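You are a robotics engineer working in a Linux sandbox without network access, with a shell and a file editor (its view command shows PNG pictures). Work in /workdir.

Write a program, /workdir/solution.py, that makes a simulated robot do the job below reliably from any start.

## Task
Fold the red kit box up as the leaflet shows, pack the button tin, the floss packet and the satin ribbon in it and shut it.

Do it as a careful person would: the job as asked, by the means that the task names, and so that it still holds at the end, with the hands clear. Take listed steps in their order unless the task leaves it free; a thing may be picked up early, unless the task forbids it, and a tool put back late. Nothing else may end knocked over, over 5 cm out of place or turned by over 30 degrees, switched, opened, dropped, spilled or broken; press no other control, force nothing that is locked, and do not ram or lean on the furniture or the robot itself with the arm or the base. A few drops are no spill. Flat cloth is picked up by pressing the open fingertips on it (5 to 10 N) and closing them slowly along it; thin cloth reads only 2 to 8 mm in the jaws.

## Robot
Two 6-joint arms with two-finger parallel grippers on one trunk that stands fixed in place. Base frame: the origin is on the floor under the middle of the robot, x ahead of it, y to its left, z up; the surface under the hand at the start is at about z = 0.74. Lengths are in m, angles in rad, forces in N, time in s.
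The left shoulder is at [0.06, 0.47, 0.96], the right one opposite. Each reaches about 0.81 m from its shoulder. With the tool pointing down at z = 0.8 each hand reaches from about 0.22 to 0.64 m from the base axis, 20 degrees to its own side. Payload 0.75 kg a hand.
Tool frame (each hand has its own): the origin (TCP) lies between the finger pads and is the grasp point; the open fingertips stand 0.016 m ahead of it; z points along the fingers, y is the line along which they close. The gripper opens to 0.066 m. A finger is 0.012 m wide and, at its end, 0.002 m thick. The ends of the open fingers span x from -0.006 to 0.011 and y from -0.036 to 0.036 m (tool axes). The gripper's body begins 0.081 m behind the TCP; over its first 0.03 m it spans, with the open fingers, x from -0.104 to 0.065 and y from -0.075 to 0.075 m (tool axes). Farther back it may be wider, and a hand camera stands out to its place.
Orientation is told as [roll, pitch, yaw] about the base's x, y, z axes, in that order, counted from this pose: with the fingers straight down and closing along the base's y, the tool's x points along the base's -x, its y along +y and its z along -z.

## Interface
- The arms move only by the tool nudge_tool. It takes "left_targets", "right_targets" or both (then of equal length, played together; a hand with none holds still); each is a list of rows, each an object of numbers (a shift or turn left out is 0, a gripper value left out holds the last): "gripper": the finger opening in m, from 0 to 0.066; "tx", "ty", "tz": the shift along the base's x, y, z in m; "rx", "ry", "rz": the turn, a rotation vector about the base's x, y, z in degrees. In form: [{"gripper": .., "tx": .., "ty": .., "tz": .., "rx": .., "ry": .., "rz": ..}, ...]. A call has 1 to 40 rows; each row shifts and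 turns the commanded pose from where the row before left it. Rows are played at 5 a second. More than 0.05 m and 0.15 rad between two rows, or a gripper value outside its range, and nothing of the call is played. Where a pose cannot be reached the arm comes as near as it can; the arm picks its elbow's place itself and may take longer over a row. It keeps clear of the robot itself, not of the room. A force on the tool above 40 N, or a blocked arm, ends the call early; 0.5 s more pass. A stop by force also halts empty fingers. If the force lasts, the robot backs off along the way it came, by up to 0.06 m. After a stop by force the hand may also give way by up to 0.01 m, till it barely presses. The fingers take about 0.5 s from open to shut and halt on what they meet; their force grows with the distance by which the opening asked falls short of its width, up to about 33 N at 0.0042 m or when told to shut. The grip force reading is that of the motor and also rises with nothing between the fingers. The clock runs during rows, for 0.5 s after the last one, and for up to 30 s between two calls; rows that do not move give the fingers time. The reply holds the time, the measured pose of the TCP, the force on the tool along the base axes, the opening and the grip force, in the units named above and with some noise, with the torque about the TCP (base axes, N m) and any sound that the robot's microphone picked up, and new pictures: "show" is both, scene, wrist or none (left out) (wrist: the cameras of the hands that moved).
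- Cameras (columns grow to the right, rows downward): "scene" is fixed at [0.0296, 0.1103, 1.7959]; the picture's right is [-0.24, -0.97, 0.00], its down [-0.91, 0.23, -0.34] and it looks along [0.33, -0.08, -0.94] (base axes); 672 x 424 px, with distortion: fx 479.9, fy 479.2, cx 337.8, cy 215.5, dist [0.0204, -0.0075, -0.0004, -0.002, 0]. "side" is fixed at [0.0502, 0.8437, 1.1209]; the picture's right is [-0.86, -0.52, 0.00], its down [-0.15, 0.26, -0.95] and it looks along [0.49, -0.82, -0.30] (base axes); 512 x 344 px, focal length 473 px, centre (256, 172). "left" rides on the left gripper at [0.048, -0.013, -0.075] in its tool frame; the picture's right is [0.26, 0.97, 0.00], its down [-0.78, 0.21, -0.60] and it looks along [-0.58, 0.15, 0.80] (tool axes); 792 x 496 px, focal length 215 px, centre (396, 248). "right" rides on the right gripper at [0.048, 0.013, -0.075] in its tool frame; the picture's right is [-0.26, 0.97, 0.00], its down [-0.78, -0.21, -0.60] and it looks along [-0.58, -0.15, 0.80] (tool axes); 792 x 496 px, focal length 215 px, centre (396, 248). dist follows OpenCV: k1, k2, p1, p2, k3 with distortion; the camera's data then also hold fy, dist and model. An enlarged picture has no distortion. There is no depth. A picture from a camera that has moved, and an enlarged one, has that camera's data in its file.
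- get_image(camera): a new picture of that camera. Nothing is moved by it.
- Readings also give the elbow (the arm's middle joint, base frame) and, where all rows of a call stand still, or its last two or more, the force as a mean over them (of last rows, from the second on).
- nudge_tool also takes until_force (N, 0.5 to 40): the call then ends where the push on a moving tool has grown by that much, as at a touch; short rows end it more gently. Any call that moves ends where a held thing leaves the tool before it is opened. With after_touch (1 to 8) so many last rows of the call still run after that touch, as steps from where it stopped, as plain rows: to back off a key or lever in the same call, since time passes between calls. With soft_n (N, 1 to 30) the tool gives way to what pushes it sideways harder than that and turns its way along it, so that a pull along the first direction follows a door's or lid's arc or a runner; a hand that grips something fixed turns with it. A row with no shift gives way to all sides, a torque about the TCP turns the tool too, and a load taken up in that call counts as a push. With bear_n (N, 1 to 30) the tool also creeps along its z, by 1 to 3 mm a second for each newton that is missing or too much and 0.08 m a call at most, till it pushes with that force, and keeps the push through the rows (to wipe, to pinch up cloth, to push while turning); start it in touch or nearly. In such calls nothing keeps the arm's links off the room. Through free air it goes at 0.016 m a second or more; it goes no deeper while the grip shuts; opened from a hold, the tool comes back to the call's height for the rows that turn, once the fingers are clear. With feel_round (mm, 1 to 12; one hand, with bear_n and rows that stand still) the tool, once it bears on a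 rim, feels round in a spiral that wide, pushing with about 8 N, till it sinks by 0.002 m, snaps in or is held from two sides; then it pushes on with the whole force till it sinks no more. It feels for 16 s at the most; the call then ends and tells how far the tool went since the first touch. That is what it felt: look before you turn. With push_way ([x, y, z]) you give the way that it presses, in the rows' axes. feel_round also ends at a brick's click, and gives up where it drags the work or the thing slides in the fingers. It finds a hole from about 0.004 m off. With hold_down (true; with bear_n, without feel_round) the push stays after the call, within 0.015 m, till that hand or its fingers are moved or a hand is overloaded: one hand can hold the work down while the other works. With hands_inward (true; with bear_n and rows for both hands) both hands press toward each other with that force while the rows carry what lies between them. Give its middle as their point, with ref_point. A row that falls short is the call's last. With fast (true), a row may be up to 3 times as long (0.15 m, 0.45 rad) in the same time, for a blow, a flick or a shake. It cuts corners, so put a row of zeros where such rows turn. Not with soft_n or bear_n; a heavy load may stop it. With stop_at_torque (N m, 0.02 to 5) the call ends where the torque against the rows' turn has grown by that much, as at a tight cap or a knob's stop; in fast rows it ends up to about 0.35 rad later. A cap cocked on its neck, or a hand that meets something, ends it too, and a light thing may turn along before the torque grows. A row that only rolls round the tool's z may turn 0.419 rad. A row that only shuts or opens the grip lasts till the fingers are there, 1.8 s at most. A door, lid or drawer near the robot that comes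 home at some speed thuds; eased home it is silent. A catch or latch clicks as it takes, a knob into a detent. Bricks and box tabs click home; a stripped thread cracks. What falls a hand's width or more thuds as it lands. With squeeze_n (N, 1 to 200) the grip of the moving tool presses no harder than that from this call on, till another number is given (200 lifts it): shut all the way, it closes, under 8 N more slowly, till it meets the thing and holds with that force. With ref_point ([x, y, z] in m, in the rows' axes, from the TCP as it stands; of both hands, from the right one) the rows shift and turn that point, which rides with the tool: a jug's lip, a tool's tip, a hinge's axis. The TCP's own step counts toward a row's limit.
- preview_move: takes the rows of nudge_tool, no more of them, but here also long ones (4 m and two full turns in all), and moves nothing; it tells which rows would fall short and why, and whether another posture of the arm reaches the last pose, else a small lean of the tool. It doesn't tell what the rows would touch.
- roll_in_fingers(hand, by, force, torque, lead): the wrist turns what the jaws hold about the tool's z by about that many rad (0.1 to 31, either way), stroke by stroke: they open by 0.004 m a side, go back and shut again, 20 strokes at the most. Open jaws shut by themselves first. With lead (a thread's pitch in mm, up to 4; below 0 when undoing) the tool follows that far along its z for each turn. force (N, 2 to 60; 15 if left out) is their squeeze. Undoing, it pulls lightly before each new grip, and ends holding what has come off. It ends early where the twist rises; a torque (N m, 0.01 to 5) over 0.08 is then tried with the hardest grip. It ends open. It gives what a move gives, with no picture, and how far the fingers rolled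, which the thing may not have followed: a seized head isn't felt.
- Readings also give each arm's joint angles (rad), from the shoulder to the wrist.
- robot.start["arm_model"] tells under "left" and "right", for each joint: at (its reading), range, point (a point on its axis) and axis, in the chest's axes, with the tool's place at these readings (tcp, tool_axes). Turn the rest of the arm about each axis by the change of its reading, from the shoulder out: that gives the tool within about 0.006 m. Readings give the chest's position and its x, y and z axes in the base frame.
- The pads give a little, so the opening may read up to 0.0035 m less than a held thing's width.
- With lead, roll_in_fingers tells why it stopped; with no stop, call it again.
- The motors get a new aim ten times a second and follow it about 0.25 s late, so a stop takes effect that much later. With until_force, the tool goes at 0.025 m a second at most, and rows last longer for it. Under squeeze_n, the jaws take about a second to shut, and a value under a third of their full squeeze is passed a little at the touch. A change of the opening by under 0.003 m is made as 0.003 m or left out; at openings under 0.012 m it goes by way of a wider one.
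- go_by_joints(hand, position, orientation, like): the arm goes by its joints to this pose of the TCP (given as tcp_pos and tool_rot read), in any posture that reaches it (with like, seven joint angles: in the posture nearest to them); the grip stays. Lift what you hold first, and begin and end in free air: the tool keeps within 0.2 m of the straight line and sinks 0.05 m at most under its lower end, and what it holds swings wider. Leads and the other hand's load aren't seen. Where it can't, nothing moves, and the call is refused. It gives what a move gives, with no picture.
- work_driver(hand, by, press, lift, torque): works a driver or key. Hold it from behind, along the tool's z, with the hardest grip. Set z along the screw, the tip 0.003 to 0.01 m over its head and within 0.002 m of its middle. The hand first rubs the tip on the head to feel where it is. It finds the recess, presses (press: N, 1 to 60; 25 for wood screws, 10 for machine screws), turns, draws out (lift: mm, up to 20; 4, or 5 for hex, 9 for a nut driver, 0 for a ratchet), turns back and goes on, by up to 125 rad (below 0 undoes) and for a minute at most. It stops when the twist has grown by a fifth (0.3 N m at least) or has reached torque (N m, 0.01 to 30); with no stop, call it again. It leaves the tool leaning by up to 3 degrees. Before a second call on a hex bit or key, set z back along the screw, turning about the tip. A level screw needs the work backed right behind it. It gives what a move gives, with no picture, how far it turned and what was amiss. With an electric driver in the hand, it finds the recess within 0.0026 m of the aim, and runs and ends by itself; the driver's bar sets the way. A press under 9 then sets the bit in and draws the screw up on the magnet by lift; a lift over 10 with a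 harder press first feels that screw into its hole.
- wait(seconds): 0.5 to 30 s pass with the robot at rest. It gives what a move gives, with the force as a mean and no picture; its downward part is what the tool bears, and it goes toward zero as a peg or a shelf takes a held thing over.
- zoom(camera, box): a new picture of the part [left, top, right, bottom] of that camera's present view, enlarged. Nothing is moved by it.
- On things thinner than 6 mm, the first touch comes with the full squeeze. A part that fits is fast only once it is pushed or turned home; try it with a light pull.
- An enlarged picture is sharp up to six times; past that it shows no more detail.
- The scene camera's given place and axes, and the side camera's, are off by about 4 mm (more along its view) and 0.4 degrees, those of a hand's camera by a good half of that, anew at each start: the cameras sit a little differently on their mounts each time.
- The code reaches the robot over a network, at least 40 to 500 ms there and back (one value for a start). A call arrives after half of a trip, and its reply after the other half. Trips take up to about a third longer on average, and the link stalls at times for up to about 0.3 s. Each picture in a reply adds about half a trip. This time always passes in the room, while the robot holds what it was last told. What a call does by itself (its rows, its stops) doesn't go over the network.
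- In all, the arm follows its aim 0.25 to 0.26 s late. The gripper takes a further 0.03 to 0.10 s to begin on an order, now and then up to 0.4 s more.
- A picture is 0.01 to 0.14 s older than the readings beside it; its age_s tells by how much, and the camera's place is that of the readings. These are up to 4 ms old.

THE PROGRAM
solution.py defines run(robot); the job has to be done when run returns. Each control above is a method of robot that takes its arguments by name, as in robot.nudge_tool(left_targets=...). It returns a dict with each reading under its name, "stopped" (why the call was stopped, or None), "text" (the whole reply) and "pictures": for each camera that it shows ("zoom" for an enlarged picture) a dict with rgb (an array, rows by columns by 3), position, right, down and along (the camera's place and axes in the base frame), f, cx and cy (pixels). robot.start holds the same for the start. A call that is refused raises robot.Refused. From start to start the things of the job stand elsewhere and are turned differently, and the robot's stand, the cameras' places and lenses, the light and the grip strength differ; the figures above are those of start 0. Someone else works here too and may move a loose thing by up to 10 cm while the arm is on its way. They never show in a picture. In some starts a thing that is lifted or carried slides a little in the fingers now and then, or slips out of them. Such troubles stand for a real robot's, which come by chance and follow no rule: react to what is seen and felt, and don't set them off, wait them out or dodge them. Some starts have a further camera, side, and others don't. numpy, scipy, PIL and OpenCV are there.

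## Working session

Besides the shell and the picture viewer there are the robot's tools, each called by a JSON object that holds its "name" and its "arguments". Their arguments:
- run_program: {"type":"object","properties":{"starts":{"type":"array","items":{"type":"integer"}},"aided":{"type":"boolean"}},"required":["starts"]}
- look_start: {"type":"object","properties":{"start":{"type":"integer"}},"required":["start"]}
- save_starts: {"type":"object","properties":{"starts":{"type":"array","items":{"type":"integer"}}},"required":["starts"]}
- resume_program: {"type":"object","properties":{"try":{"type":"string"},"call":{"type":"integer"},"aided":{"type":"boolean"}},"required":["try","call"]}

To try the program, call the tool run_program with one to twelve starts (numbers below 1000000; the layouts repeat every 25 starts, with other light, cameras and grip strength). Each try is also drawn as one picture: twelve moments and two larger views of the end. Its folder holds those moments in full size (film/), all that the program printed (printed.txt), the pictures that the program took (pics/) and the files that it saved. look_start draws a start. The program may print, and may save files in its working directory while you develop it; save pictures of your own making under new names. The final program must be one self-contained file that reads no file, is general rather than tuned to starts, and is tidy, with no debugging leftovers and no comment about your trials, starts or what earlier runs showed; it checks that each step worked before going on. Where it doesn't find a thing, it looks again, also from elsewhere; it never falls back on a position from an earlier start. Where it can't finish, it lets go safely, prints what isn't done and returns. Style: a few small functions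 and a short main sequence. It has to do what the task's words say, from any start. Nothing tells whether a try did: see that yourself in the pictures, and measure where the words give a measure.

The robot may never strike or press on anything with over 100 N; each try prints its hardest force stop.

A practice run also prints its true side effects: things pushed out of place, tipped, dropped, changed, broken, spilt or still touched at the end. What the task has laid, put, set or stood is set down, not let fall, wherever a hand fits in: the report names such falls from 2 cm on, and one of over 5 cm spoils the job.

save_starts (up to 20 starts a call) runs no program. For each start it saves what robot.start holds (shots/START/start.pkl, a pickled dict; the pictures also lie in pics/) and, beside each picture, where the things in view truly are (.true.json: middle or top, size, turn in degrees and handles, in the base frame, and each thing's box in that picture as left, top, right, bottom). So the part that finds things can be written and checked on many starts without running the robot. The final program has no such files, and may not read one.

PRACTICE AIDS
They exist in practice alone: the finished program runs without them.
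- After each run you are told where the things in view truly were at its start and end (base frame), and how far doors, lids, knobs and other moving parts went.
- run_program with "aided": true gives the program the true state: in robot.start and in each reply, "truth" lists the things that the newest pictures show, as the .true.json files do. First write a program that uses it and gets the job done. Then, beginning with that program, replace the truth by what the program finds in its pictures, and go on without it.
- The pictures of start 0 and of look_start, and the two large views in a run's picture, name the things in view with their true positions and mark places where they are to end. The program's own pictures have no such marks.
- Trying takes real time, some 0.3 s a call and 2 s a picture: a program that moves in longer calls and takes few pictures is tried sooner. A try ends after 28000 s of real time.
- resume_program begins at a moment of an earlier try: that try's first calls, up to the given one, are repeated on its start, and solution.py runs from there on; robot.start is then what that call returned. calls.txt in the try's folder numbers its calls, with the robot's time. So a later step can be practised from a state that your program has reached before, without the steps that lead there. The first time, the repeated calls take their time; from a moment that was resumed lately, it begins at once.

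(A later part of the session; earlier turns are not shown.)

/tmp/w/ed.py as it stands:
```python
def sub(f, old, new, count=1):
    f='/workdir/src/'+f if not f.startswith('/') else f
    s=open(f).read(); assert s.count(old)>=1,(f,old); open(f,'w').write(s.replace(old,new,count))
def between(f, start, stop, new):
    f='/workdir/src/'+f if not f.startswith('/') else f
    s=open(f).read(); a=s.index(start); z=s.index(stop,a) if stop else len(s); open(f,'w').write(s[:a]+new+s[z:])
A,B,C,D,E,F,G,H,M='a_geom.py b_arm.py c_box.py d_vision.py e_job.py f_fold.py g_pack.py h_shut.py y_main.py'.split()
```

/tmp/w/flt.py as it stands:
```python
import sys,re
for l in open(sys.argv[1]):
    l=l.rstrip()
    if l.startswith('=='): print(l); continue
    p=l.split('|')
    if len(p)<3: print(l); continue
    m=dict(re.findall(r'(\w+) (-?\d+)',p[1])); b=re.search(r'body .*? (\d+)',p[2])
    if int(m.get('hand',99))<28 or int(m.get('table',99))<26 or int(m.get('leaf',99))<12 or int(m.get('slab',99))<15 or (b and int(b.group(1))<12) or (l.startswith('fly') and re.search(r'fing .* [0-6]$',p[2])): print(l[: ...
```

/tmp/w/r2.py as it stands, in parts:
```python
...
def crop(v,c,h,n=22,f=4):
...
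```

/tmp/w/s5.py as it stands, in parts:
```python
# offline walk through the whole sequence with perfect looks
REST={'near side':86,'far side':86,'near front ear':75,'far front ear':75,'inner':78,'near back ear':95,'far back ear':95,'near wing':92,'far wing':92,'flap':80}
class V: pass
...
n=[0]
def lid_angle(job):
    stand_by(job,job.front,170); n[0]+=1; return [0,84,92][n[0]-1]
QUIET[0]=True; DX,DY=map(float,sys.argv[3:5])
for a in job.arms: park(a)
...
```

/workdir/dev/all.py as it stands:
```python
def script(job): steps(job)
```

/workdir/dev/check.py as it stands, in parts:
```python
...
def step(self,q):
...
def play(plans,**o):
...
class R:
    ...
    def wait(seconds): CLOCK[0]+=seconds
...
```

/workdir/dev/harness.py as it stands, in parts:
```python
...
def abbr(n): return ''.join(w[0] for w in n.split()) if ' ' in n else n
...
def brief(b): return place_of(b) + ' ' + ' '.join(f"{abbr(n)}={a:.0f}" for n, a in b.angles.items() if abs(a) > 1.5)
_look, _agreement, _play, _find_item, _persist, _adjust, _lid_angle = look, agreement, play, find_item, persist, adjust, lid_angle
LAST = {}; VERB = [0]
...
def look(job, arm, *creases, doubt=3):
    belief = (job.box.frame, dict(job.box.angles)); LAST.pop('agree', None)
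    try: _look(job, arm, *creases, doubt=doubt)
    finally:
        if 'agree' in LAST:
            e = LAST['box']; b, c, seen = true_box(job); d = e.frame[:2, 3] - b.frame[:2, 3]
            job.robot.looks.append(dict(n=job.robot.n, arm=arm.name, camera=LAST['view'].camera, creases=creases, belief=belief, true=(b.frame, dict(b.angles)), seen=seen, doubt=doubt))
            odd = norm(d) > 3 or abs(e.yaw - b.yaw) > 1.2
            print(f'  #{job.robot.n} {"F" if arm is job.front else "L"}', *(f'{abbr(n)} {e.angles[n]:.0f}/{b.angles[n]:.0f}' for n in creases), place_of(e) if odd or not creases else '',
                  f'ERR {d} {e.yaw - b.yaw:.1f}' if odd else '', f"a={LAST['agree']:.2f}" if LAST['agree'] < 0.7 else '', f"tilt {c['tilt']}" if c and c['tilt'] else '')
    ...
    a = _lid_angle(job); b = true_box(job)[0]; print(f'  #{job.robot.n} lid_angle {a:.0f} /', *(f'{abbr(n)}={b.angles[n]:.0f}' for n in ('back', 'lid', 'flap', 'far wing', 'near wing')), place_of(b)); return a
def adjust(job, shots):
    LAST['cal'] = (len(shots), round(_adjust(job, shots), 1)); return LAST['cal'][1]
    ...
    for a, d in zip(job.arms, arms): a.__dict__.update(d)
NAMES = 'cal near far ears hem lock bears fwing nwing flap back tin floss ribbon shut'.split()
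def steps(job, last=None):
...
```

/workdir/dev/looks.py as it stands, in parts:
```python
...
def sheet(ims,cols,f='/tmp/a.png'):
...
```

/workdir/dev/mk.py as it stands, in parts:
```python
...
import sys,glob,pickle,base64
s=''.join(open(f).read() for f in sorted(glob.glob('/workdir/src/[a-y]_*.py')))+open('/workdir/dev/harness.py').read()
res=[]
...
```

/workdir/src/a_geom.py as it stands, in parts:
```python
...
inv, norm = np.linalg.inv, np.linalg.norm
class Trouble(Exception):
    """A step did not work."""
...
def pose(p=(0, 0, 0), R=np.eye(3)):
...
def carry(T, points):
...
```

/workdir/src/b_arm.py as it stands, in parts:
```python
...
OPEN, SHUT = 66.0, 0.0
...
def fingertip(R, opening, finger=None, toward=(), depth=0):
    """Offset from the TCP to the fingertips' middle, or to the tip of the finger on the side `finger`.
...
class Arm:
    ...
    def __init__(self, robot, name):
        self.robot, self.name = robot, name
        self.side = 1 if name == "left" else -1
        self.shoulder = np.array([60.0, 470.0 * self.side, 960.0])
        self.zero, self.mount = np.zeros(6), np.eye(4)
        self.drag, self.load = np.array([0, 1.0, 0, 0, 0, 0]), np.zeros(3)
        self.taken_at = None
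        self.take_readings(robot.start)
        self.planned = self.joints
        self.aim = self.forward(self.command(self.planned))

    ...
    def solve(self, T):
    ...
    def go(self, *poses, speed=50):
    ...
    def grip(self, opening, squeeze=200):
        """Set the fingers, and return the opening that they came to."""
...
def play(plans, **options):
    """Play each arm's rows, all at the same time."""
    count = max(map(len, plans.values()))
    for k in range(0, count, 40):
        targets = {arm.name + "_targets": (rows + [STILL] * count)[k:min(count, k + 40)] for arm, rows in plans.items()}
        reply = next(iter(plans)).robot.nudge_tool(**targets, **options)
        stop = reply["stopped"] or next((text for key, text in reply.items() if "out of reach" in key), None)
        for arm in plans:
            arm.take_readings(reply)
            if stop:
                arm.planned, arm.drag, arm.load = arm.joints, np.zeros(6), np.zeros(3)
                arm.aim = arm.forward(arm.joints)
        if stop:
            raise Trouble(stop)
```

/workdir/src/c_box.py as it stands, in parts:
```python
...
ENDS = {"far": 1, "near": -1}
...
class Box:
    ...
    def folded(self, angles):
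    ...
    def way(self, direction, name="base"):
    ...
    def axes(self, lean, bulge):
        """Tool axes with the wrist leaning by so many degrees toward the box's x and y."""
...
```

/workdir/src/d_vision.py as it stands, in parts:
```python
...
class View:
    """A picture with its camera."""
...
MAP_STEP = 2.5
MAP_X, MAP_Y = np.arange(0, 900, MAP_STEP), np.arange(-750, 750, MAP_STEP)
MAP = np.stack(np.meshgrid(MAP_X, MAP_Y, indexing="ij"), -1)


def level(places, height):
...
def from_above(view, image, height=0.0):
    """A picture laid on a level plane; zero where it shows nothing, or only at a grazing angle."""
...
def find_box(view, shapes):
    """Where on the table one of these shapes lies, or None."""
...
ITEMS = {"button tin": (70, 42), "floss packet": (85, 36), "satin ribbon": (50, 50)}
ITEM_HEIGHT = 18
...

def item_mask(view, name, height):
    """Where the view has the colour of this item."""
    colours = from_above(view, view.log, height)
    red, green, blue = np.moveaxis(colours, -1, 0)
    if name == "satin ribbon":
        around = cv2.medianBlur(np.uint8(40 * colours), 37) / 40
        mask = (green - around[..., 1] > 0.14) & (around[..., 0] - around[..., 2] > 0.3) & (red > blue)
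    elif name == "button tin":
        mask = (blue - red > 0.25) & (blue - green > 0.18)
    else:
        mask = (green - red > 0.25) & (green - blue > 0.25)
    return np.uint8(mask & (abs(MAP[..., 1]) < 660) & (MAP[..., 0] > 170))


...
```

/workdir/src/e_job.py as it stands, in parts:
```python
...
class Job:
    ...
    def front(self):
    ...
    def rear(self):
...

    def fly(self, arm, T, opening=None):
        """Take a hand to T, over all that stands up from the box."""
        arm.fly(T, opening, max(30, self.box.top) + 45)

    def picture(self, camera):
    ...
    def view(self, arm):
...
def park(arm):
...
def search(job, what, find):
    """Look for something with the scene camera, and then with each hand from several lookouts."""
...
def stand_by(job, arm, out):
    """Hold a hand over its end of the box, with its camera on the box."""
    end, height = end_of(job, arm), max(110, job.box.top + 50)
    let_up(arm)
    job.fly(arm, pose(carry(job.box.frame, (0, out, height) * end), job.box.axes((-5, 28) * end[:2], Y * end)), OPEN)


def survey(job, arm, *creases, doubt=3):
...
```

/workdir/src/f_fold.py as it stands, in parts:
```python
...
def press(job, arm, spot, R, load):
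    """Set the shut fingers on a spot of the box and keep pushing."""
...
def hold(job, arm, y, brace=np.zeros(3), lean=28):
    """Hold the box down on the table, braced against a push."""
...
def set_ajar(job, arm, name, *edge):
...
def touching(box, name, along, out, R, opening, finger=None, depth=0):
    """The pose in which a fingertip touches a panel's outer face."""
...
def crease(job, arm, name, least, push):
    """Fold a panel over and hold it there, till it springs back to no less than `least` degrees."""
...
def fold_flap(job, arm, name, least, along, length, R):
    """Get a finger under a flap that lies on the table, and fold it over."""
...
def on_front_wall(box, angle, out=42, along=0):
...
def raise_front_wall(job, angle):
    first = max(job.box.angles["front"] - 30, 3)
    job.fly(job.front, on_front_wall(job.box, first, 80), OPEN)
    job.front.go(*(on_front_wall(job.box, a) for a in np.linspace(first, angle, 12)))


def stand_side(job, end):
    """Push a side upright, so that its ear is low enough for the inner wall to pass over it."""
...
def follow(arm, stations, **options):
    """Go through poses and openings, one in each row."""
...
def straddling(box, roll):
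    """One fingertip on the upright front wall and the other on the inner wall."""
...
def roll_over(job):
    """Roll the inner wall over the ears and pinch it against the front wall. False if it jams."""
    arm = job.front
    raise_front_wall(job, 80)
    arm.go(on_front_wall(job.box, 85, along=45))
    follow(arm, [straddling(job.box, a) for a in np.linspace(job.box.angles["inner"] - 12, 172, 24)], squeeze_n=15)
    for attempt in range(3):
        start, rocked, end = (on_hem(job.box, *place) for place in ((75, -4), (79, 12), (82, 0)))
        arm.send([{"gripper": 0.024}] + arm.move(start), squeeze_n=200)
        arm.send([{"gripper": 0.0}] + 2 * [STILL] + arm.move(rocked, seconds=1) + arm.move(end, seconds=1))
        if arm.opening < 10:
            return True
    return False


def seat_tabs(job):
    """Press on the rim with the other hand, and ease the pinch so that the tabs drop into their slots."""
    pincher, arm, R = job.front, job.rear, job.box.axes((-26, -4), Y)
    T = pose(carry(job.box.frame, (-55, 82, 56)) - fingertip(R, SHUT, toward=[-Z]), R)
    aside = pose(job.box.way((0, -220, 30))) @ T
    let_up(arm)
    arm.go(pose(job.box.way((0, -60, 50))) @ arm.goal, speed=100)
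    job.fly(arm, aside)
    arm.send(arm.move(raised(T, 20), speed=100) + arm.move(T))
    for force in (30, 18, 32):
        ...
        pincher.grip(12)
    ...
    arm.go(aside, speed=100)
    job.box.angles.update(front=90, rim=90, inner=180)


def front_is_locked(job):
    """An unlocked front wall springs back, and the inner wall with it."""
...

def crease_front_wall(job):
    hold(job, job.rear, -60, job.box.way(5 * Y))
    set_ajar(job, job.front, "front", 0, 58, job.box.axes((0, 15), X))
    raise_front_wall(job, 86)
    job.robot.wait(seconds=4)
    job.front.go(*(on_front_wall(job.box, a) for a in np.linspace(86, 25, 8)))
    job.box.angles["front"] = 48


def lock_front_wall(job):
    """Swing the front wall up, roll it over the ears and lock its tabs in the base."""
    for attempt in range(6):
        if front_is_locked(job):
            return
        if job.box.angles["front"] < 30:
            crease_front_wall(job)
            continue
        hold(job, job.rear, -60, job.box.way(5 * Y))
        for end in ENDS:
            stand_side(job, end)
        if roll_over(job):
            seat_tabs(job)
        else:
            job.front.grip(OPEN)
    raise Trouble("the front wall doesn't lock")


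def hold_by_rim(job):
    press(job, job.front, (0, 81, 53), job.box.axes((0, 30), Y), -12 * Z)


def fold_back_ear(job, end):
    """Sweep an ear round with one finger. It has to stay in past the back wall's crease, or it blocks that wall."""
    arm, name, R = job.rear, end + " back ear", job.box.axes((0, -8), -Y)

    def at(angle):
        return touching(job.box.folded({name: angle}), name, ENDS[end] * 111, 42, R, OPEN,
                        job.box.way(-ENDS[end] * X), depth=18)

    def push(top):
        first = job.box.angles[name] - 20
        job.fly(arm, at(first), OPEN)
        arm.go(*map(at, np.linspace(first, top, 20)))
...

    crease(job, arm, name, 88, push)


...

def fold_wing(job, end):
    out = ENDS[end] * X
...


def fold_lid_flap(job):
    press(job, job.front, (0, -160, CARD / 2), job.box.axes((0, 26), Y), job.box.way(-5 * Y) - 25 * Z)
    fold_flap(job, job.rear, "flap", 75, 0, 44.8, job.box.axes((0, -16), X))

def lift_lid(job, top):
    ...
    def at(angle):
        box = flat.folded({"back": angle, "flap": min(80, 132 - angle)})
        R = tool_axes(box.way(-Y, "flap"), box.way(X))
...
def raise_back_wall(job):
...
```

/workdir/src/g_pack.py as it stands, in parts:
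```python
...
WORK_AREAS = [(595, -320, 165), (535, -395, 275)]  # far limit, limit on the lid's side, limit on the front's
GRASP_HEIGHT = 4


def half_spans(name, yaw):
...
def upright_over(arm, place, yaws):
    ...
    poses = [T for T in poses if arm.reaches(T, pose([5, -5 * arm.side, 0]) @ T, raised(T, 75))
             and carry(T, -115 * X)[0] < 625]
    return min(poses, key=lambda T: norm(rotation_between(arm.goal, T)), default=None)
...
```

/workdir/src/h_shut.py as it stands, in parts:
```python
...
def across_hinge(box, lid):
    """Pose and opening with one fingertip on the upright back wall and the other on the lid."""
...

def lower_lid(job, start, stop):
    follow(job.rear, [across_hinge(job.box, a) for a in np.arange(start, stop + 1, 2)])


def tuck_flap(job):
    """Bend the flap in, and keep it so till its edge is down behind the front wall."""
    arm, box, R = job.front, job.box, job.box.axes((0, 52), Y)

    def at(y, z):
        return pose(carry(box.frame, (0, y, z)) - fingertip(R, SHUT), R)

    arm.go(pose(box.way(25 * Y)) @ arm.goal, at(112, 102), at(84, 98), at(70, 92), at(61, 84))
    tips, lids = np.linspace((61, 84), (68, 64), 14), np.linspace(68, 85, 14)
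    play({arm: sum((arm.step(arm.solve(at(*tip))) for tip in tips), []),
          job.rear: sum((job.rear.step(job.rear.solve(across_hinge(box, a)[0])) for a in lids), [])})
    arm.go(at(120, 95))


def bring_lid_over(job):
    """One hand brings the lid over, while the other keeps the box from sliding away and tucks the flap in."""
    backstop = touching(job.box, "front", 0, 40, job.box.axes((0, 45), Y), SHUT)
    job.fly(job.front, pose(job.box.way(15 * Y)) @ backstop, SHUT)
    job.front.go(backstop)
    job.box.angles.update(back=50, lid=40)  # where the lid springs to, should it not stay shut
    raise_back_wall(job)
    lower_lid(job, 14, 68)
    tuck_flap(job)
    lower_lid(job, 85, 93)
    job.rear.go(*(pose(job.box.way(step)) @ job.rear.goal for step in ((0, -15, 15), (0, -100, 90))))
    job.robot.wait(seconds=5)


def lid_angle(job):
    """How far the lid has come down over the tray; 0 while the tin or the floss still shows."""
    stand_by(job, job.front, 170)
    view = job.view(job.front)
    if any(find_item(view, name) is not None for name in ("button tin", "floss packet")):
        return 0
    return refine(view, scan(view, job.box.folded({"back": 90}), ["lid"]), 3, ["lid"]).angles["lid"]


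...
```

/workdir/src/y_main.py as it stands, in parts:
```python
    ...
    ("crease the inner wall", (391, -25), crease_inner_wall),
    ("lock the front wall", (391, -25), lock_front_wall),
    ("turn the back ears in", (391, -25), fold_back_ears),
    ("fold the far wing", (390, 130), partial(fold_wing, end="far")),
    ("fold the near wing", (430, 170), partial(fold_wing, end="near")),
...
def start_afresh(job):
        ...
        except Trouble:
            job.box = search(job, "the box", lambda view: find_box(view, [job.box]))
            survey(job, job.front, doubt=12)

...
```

```bash
cd /workdir && cp -r src /tmp/w/src_050 && cat > /tmp/w/e.py <<'E'
exec(open('/tmp/w/ed.py').read())
# clicks
sub(B,"        self.taken_at = None\n","        self.taken_at, self.clicks = None, 0\n")
sub(B,'''        reply = next(iter(plans)).robot.nudge_tool(**targets, **options)
''','''        first = next(iter(plans))
        reply = first.robot.nudge_tool(**targets, **options)
        first.clicks += str(reply.get("heard")).count("click")
''')
# ribbon
between(D,"def item_mask","",'''def patch_of(mask, name):
    """The x, y and turn of the patch that comes nearest to an item's outline, or None."""
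    mask, best, tolerance = np.uint8(mask & ON_TABLE), None, 0.3
    fill = np.pi / 4 if name == "satin ribbon" else 0.95
    for shape in (mask, cv2.morphologyEx(mask, cv2.MORPH_CLOSE, np.ones((3, 3)))):
        for contour in cv2.findContours(shape, cv2.RETR_EXTERNAL, cv2.CHAIN_APPROX_NONE)[0]:
            points = MAP[contour[:, 0, 1], contour[:, 0, 0]].astype("f")
            middle, sides, yaw = cv2.minAreaRect(points)
            size = np.sort(sides)[::-1] + 0.7 * MAP_STEP
            misfit = abs(size / ITEMS[name] - 1).sum() + abs(cv2.contourArea(points) / (np.prod(sides) + 1) - fill)
            if misfit < tolerance:
                tolerance, best = misfit, np.array([*middle, yaw + 90 * (sides[0] < sides[1])])
    return best


def ring_mean(image, inner=9, outer=19):
    radius = norm(MAP[:23, :23] - MAP[11, 11], axis=-1)
    ring = np.float32((inner <= radius) & (radius <= outer))
    return cv2.filter2D(image, -1, ring / ring.sum())


def find_spool(red, green, blue):
    """The ribbon's spool has a yellow label with a white middle and rim; in glare it is just a pale disc."""
    pale = blue - 0.7 * green
    label = ring_mean(pale)
    contrast = np.minimum(ring_mean(pale, 0, 4) - label, 2 * (ring_mean(pale, 22.3, 24.6) - label))
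    score = contrast / (np.sqrt(abs(ring_mean(pale ** 2) - label ** 2)) + 0.03)
    score *= ON_TABLE & (ring_mean(green - blue) > 0.05) & (ring_mean(red - green) < 0.7)
    if score.max() > 2.6:
        return np.r_[MAP.reshape(-1, 2)[score.argmax()], 0]
    around = cv2.medianBlur(np.uint8(40 * blue), 37) / 40
    return patch_of((blue - around > 0.3) & (red > blue), "satin ribbon")


def find_item(view, name, height=ITEM_HEIGHT):
    """An item's x, y and turn, or None."""
    red, green, blue = np.moveaxis(from_above(view, view.log, height), -1, 0)
    if name == "button tin":
        return patch_of((blue - red > 0.25) & (blue - green > 0.18), name)
    if name == "floss packet":
        return patch_of((green - red > 0.25) & (green - blue > 0.25), name)
    return find_spool(red, green, blue)
''')
sub(D,'''MAP = np.stack(np.meshgrid(MAP_X, MAP_Y, indexing="ij"), -1)
''','''MAP = np.stack(np.meshgrid(MAP_X, MAP_Y, indexing="ij"), -1)
ON_TABLE = (abs(MAP[..., 1]) < 660) & (abs(MAP[..., 0] - 450) < 280)
''')
# headroom
sub(E,'''    def fly(self, arm, T, opening=None):
        """Take a hand to T, over all that stands up from the box."""
        arm.fly(T, opening, max(30, self.box.top) + 45)
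''','''    def headroom(self, arm):
        """The height of all that stands up from the box in this hand's way; the lid is in the rear hand's alone."""
        return np.clip(self.box.top, 30, 110 if arm is self.front else 250)

    def fly(self, arm, T, opening=None):
        arm.fly(T, opening, self.headroom(arm) + 45)
''')
sub(E,"max(110, job.box.top + 50)","max(110, job.headroom(arm) + 50)")
# front wall
sub(F,'''    first = max(job.box.angles["front"] - 30, 3)
    job.fly(job.front, on_front_wall''','''    first = np.clip(job.box.angles["front"] - 30, 3, 18)
    job.fly(job.front, on_front_wall''')
sub(F,'''    follow(arm, [straddling(job.box, a) for a in np.linspace(job.box.angles["inner"] - 12, 172, 24)], squeeze_n=15)
''','''    first = min(job.box.angles["inner"] - 12, 76)
    follow(arm, [straddling(job.box, a) for a in np.linspace(first, 172, 24)], squeeze_n=15)
''')
between(F,'''    job.box.angles.update(front=90, rim=90, inner=180)


def front_is_locked''',"def hold_by_rim",'''

def crease_front_wall(job):
    def push(top):
        set_ajar(job, job.front, "front", 0, 58, job.box.axes((0, 15), X))
        raise_front_wall(job, 86)
        return (on_front_wall(job.box, a) for a in np.linspace(86, 25, 8))

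    hold(job, job.rear, -60, job.box.way(5 * Y))
    crease(job, job.front, "front", 36, push)


def front_stands(job):
    """An unlocked front wall springs back."""
    locked = dict(front=90, rim=90, inner=180)
    job.box.angles.update(locked)
    survey(job, job.front, "front")
    stands = job.box.angles["front"] > 78
    job.box.angles.update(locked if stands else dict(front=50, rim=0, inner=90))
    return stands


def lock_front_wall(job):
    """Swing the front wall up, roll it over the ears and lock its two tabs, which click, in the base."""
    for attempt in range(5):
        hold(job, job.rear, -60, job.box.way(5 * Y))
        for end in ENDS:
            stand_side(job, end)
        pinched = roll_over(job)
        if pinched:
            seat_tabs(job)
        job.front.grip(OPEN)
        if (sum(arm.clicks for arm in job.arms) >= 2 or pinched and attempt >= 2) and front_stands(job):
            return
        survey(job, job.front, "front", "inner")
    raise Trouble("the front wall doesn't lock")


''')
# back ears
sub(F,'''        first = job.box.angles[name] - 20
        job.fly(arm, at(first), OPEN)''','''        first = job.box.angles[name] - 20 if job.box.angles[name] > 40 else min(job.box.angles[name], 0) - 16
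        job.fly(arm, at(first), OPEN)''')
between(F,"    crease(job, arm, name, 88, push)","def fold_wing",'''    hold_by_rim(job)
    crease(job, arm, name, 88, push)


''')
sub(F,'fold_flap(job, job.rear, "flap", 75,','fold_flap(job, job.rear, "flap", 58,')
sub(F,'''"flap": min(80, 132 - angle)})''','''"flap": min(flat.angles["flap"] + 4, 132 - angle)})''')
sub(M,'''    ("lock the front wall", (391, -25), lock_front_wall),
    ("turn the back ears in", (391, -25), fold_back_ears),
''','''    ("crease the front wall", (391, -25), crease_front_wall),
    ("lock the front wall", (391, -25), lock_front_wall),
    ("turn the far back ear in", (391, -25), partial(fold_back_ear, end="far")),
    ("turn the near back ear in", (420, 0), partial(fold_back_ear, end="near")),
''')
between(H,"def lower_lid","",'''def lower_lid(job, start, stop):
    follow(job.rear, [across_hinge(job.box, a) for a in np.arange(start, stop + 1, 2)])


def tuck_flap(job):
    """Bend the flap in, and keep it so till its edge is down behind the front wall."""
    arm, box, R = job.front, job.box, job.box.axes((0, 52), Y)

    def at(y, z):
        return pose(carry(box.frame, (0, y, z)) - fingertip(R, SHUT), R)

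    arm.go(pose(box.way(35 * Y)) @ arm.goal, at(125, 100), at(84, 98), at(70, 92), at(63, 86))
    tips, lids = np.linspace((63, 86), (70, 66), 14), np.linspace(68, 83, 14)
    play({arm: sum((arm.step(arm.solve(at(*tip))) for tip in tips), []),
          job.rear: sum((job.rear.step(job.rear.solve(across_hinge(box, a)[0])) for a in lids), [])})
    arm.go(at(120, 95))


def bring_lid_over(job):
    """One hand brings the lid over, while the other keeps the box from sliding away and tucks the flap in."""
    arm, backstop = job.rear, touching(job.box, "front", 0, 40, job.box.axes((0, 45), Y), SHUT)
    job.fly(job.front, pose(job.box.way(15 * Y)) @ backstop, SHUT)
    job.front.go(backstop)
    behind = pose(job.box.way(-14 * Y)) @ across_hinge(job.box, 14)[0]
    if job.box.angles["back"] < 65:
        raise_back_wall(job)
        arm.go(pose(job.box.way(-14 * Y)) @ arm.goal)
        follow(arm, [(behind, OPEN)])
    else:
        job.fly(arm, pose(job.box.way(-40 * Y)) @ behind, OPEN)
    job.box.angles.update(back=84, lid=57, flap=90)
    lower_lid(job, 14, 68)
    tuck_flap(job)
    lower_lid(job, 83, 93)
    job.robot.wait(seconds=15)
    arm.go(*(pose(job.box.way(step)) @ arm.goal for step in ((0, -15, 15), (0, -100, 90))))
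    job.robot.wait(seconds=5)


def lid_gap(job):
    """By how many degrees the lid is seen to stand open."""
    survey(job, job.front, "back", "lid", doubt=6)
    return 180 - job.box.angles["back"] - job.box.angles["lid"]


def shut(job):
    park(job.rear)
    for attempt in range(6):
        gap = lid_gap(job)
        if gap < 3:
            return
        if gap < 10:
            press(job, job.front, (0, 62, 52), job.box.axes((0, 20), Y), -10 * Z)
        else:
            bring_lid_over(job)
    raise Trouble("the lid doesn't stay shut")
''')
sub(M,'''            job.box = search(job, "the box", lambda view: find_box(view, [job.box]))
''','''            lids = [(34, 0), (84, 57), (90, 90)] if job.box.angles["back"] > 10 else [(0, 0)]
            shapes = [job.box.folded({"back": back, "lid": lid}) for back, lid in lids]
            job.box = search(job, "the box", lambda view: find_box(view, shapes))
''')
h='/workdir/dev/harness.py'
between(h,"def lid_angle(job)","def adjust","")
sub(h,", _lid_angle = look, agreement, play, find_item, persist, adjust, lid_angle"," = look, agreement, play, find_item, persist, adjust")
sub(h,"'cal near far ears hem lock bears fwing","'cal near far ears hem front lock fear near_ear fwing")
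sub(h,"""*(f'{abbr(n)} {e.angles[n]:.0f}/{b.angles[n]:.0f}' for n in creases),""","""*(f'{abbr(n)} {e.angles[n]:.0f}/{b.angles[n]:.0f}' for n in creases + ('flap',) * ('lid' in creases)),""")
s='/tmp/w/s5.py'
between(s,"def lid_angle","QUIET[0]=True; DX",'''def lid_gap(job):
    stand_by(job,job.front,170); n[0]+=1; return [140,40,6,0][n[0]-1]
job.arms[0].clicks=2
''')
sub(s,"'flap':80}","'flap':66,'front':47}")
E
python3 /tmp/w/e.py && grep -n "REST" dev/check.py /tmp/w/s5.py | head; for s in 1 -1; do python3 dev/check.py $s /tmp/w/s5.py 0 0 > /tmp/w/c1.txt; python3 /tmp/w/flt.py /tmp/w/c1.txt | cut -c1-150; done; python3 /tmp/w/it2.py | cut -c1-90 | awk '{printf "%s  ;  ", $0} NR%2==0{print ""}'
```

```text
/tmp/w/s5.py:2:REST={'near side':86,'far side':86,'near front ear':75,'far front ear':75,'inner':78,'near back ear':95,'far back ear':95,'near wing':92,'far wing':92,'flap':66,'front':47}
== fold the near side
go<push<crease<fold_flap               F n16 |  table 52 hand 18  |  fing near side 1
go<crease<fold_flap<fold_side          F n10 |  hand 18  |  fing near side 25
== fold the far side
go<push<crease<fold_flap               F n16 |  table 52 hand 18 leaf 58  |  fing far side 1
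go<crease<fold_flap<fold_side          F n10 |  hand 18  |  fing far side 25
== turn the front ears in
fly<fly<stand_by<survey                F n24 |    |  fing far front ear 3
fly<fly<stand_by<survey                F n17 |    |  fing near front ear 3
== crease the inner wall
lift_edge<set_ajar<push<crease         F n18 |  hand 25  | 
lift_edge<set_ajar<push<crease         F n19 |  hand 26  | 
go<push<crease<crease_inner_wall       F n13 |  table 27 hand 27  |  fing inner 1
go<crease<crease_inner_wall            F n 8 |  table 48 hand 27  |  fing inner 16
== crease the front wall
fly<fly<stand_by<survey                F n20 |    |  fing inner 2
== lock the front wall
fly<fly<raise_front_wall<roll_over     F n26 |  hand 56  |  fing inner 1
seat_tabs<lock_front_wall              L n19 |  hand 24 slab 53  |  fing near front ear 9
let_up<seat_tabs<lock_front_wall       L n 8 |  hand 24 slab 56  |  fing inner 12
go<seat_tabs<lock_front_wall           L n14 |  hand 26  |  fing inner 21
== turn the far back ear in
== turn the near back ear in
== fold the far wing
== fold the near wing
go<push<crease<fold_flap               L n14 |  hand 26  |  fing near wing 1
go<crease<fold_flap<fold_wing          L n 9 |  hand 26  |  fing near wing 22
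== fold the lid's flap
== fold the back wall
go<raise_back_wall<fold_back_wall      L n30 |  table 28  |  body flap 1 fing flap 0
go<fold_back_wall                      L n24 |  table 31  |  body flap 1 fing flap 0
== pack the button tin
== pack the floss packet
== pack the satin ribbon
== shut the box
go<raise_back_wall<bring_lid_over<shut L n27 |  table 30  |  body lid 1 fing flap 0
go<bring_lid_over<shut                 L n 4 |  table 48  |  body lid 0 fing lid 17
follow<bring_lid_over<shut             L n 5 |  table 14  |  body lid 0 fing lid 1
follow<lower_lid<bring_lid_over<shut   L n31 |  table 14  |  fing back 0
fly<fly<bring_lid_over<shut            L n23 |  table 14  | 
follow<lower_lid<bring_lid_over<shut   L n33 |  table 14  |  fing back 0
fly<fly<press<shut                     F n 9 |    |  body flap 8 fing flap 1
press<shut                             F n 7 |    |  body flap 1 fing flap 1
let_up<stand_by<lid_gap<shut           F n 8 |    |  body flap 2 fing flap 2
fly<fly<stand_by<lid_gap               F n 8 |    |  body flap 19 fing flap 0
clock 1099
== fold the near side
go<push<crease<fold_flap               F n16 |  table 52 hand 20  |  fing near side 1
go<crease<fold_flap<fold_side          F n10 |  hand 20  |  fing near side 25
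== fold the far side
go<push<crease<fold_flap               F n16 |  table 52 hand 15 leaf 58  |  fing far side 1
go<crease<fold_flap<fold_side          F n10 |  hand 15  |  fing far side 25
== turn the front ears in
fly<fly<stand_by<survey                F n24 |    |  fing far front ear 3
fly<fly<stand_by<survey                F n17 |    |  fing near front ear 3
== crease the inner wall
lift_edge<set_ajar<push<crease         F n18 |  hand 25  | 
lift_edge<set_ajar<push<crease         F n19 |  hand 26  | 
go<push<crease<crease_inner_wall       F n13 |  table 27 hand 27  |  fing inner 1
go<crease<crease_inner_wall            F n 8 |  table 48 hand 27  |  fing inner 16
== crease the front wall
fly<fly<stand_by<survey                F n20 |    |  fing inner 2
== lock the front wall
fly<fly<raise_front_wall<roll_over     F n26 |  hand 56  |  fing inner 1
seat_tabs<lock_front_wall              L n19 |  hand 25 slab 53  |  fing near front ear 9
let_up<seat_tabs<lock_front_wall       L n 8 |  hand 25 slab 56  |  fing inner 12
go<seat_tabs<lock_front_wall           L n14 |  hand 27  |  fing inner 21
== turn the far back ear in
== turn the near back ear in
== fold the far wing
== fold the near wing
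go<push<crease<fold_flap               L n14 |  hand 26  |  fing near wing 1
go<crease<fold_flap<fold_wing          L n 9 |  hand 26  |  fing near wing 22
== fold the lid's flap
== fold the back wall
go<raise_back_wall<fold_back_wall      L n30 |  table 28  |  body flap 1 fing flap 0
go<fold_back_wall                      L n24 |  table 31  |  body flap 1 fing flap 0
== pack the button tin
== pack the floss packet
== pack the satin ribbon
fly<close_in<relocate<pack             F n 4 |  leaf 5  | 
go<grasp<grasp<relocate                F n 7 |  leaf -5  | 
fly<carry_to<put<relocate              F n12 |  leaf 5  |  fing rim 21
== shut the box
go<raise_back_wall<bring_lid_over<shut L n27 |  table 30  |  body lid 1 fing flap 0
go<bring_lid_over<shut                 L n 4 |  table 48  |  body lid 0 fing lid 17
follow<bring_lid_over<shut             L n 5 |  table 14  |  body lid 0 fing lid 1
follow<lower_lid<bring_lid_over<shut   L n31 |  table 14  |  fing back 0
fly<fly<bring_lid_over<shut            L n23 |  table 14  | 
follow<lower_lid<bring_lid_over<shut   L n33 |  table 14  |  fing back 0
fly<fly<press<shut                     F n 9 |    |  body flap 8 fing flap 1
press<shut                             F n 7 |    |  body flap 1 fing flap 1
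let_up<stand_by<lid_gap<shut           F n 8 |    |  body flap 2 fing flap 2
fly<fly<stand_by<lid_gap               F n 8 |    |  body flap 19 fing flap 0
clock 1100
0 |s box 9/1 t12/1 - - |l - - - |r t25/4 - r34  ;  1 |s box 1/0 t7/0 p6/2 r1 |l - p38/4!!! - |r - - r10  ;  
2 |s box 11/-1 t6/0 p7/1 r12 |l - p12/1 - |r - - -  ;  3 |s box 3/1 - - r2 |l - - - |r - - -  ;  
4 |s box 9/0 t11/-0 - r7 |l t7/-0 p8/1 - |r - - -  ;  5 |s box 5/0 t8/-2 - r7 |l t4/-0 p1/-1 - |r - - r261!!!  ;  
6 |s box 3/-1 - - r6 |l - p10/-2 - |r - - r9  ;  7 |s box 9/0 - p12/0 r8 |l t39/-2!!! p27/-0 - |r - - -  ;  
8 |s box 7/0 - - r11 |l - p12/3 - |r - - r4  ;  9 |s box 12/-1 t13/1 - r10 |l - - - |r - - -  ;  
10 |s box 17/0 t23/-0 p23/-2 r17 |l - - - |r - - -  ;  11 |s box 10/-1 t7/0 p8/-3 r10 |l t7/0 - - |r - - -  ;  
25 |s box 5/-1 t6/0 - r7 |l t18/-0 p21/-1 - |r t17/4 - -  ;  26 |s box 15/0 - - r14 |l - p36/4!!! - |r - - r11  ;  
27 |s box 7/-1 t8/-1 - r4 |l t15/2 p17/2 - |r - - -  ;  28 |s box 12/1 t12/0 - r10 |l - - r685!!! |r - - -  ;  
29 |s box 12/0 t11/-0 p12/1 r15 |l t6/-0 p6/1 - |r - - -  ;  30 |s box 12/0 t10/-2 - r9 |l t5/-2 p3/-2 - |r - - -  ;  
31 |s box 6/1 t7/0 p6/0 r3 |l - p6/-2 - |r - - r18  ;  32 |s box 11/0 - - r10 |l - p27/-0 - |r - - -  ;  
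33 |s box 9/0 t8/-0 - r17 |l - p13/3 - |r - - r12  ;  34 |s box 6/-1 - - r4 |l - p17/1 - |r - - -  ;  
35 |s box 13/2 t20/1 p20/0 r8 |l - p19/-2 - |r - - -  ;  36 |s box 3/-1 t4/0 p3/0 r2 |l t6/0 - - |r - - -  ;  
50 |s box 3/-1 t3/1 - r4 |l t17/-1 p20/-1 - |r t26/4 - r38!!!  ;  51 |s box 5/0 t4/0 - r4 |l t43/3!!! p33/3 - |r - - -  ;  
52 |s box 2/-1 - p4/1 r1 |l t13/1 p13/2 - |r - - -  ;  53 |s box 12/-1 t11/0 - r16 |l - - - |r - - -  ;  
54 |s box 5/0 t5/-0 p2/1 r7 |l - p6/1 - |r - - r23  ;  55 |s box 16/0 t13/-0 - r12 |l t2/-2 p5/-1 - |r - - r9  ;  
56 |s box 10/-1 t11/0 p8/0 r12 |l - p9/-2 - |r - - -  ;  57 |s box 5/0 t7/-2 - r6 |l t35/-2!!! p27/-0 - |r - - -  ;  
```

```bash
cd /workdir && cat > /tmp/w/e.py <<'E'
exec(open('/tmp/w/ed.py').read())
sub(D,'''    around = cv2.medianBlur(np.uint8(40 * blue), 37) / 40
    return patch_of((blue - around > 0.3) & (red > blue), "satin ribbon")
''','''    wood_red, wood_blue = (cv2.medianBlur(np.uint8(40 * colour), 37) / 40 for colour in (red, blue))
    return patch_of((wood_red - wood_blue > 0.4) & (blue - wood_blue > 0.3) & (red - blue > 0.05), "satin ribbon")
''')
sub(G,'''and carry(T, -115 * X)[0] < 625]''','''and carry(T, HAND_OUTLINE)[:, 0].max() < LEAFLET_X]''')
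sub(G,'''GRASP_HEIGHT = 4
''','''GRASP_HEIGHT = 4
HAND_OUTLINE, LEAFLET_X = [(-115, 0, 0), (0, 78, 0), (62, 0, 0), (0, -78, 0)], 632
''')
E
python3 /tmp/w/e.py; python3 /tmp/w/it2.py | grep -n "r[0-9][0-9][0-9]\|^7 \|^1 "; python3 dev/mk.py dev/all.py
```

```text
2:1 |s box 1/0 t7/0 p6/2 r1 |l - p38/4!!! - |r - - r10
6:5 |s box 5/0 t8/-2 - r7 |l t4/-0 p1/-1 - |r - - r264!!!
8:7 |s box 9/0 - p12/0 r8 |l t39/-2!!! p27/-0 - |r - - -
18:30 |s box 12/0 t10/-2 - r9 |l t5/-2 p3/-2 - |r - - r263!!!
```

```bash
cd /workdir && cat > /tmp/w/r4.py <<'E'
__name__='x'; exec(open('/tmp/w/r2.py').read())
ims=[]
for s in (5,30):
    v=View(picture(f'/workdir/shots/{s}/pics/000_right.png')); p=find_item(v,'satin ribbon'); print(p); ims.append(crop(v,p,18,40,4))
sheet(ims,2)
E
python3 /tmp/w/r4.py
```

```text
[ 703.3 -106.3   82.9]
[ 703.2 -106.8   80.5]
```

View /tmp/a.png

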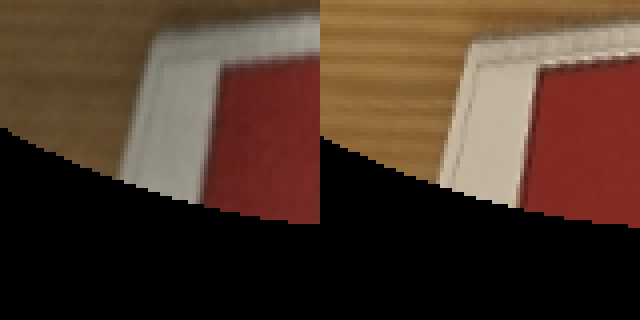

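```bash
cd /workdir && cat > /tmp/w/e.py <<'E'
exec(open('/tmp/w/ed.py').read())
between(D,'''    wood_red, wood_blue =''','''

def find_item''','''    wood_red, wood_green, wood_blue = (cv2.medianBlur(np.uint8(40 * colour), 37) / 40 for colour in (red, green, blue))
    on_wood = (wood_red - wood_blue > 0.3) & (wood_red - wood_green < 0.5) & (ring_mean(np.sign(red), 0, 27) > 0.99)
    return patch_of(on_wood & (green - wood_green > 0.14) & (red > blue), "satin ribbon")
''')
E
python3 /tmp/w/e.py; python3 /tmp/w/it2.py | grep -n "r[0-9][0-9][0-9]\|^7 \|^1 "; python3 dev/mk.py dev/all.py
```

```text
2:1 |s box 1/0 t7/0 p6/2 r1 |l - p38/4!!! - |r - - r10
8:7 |s box 9/0 - p12/0 r8 |l t39/-2!!! p27/-0 - |r - - -
```

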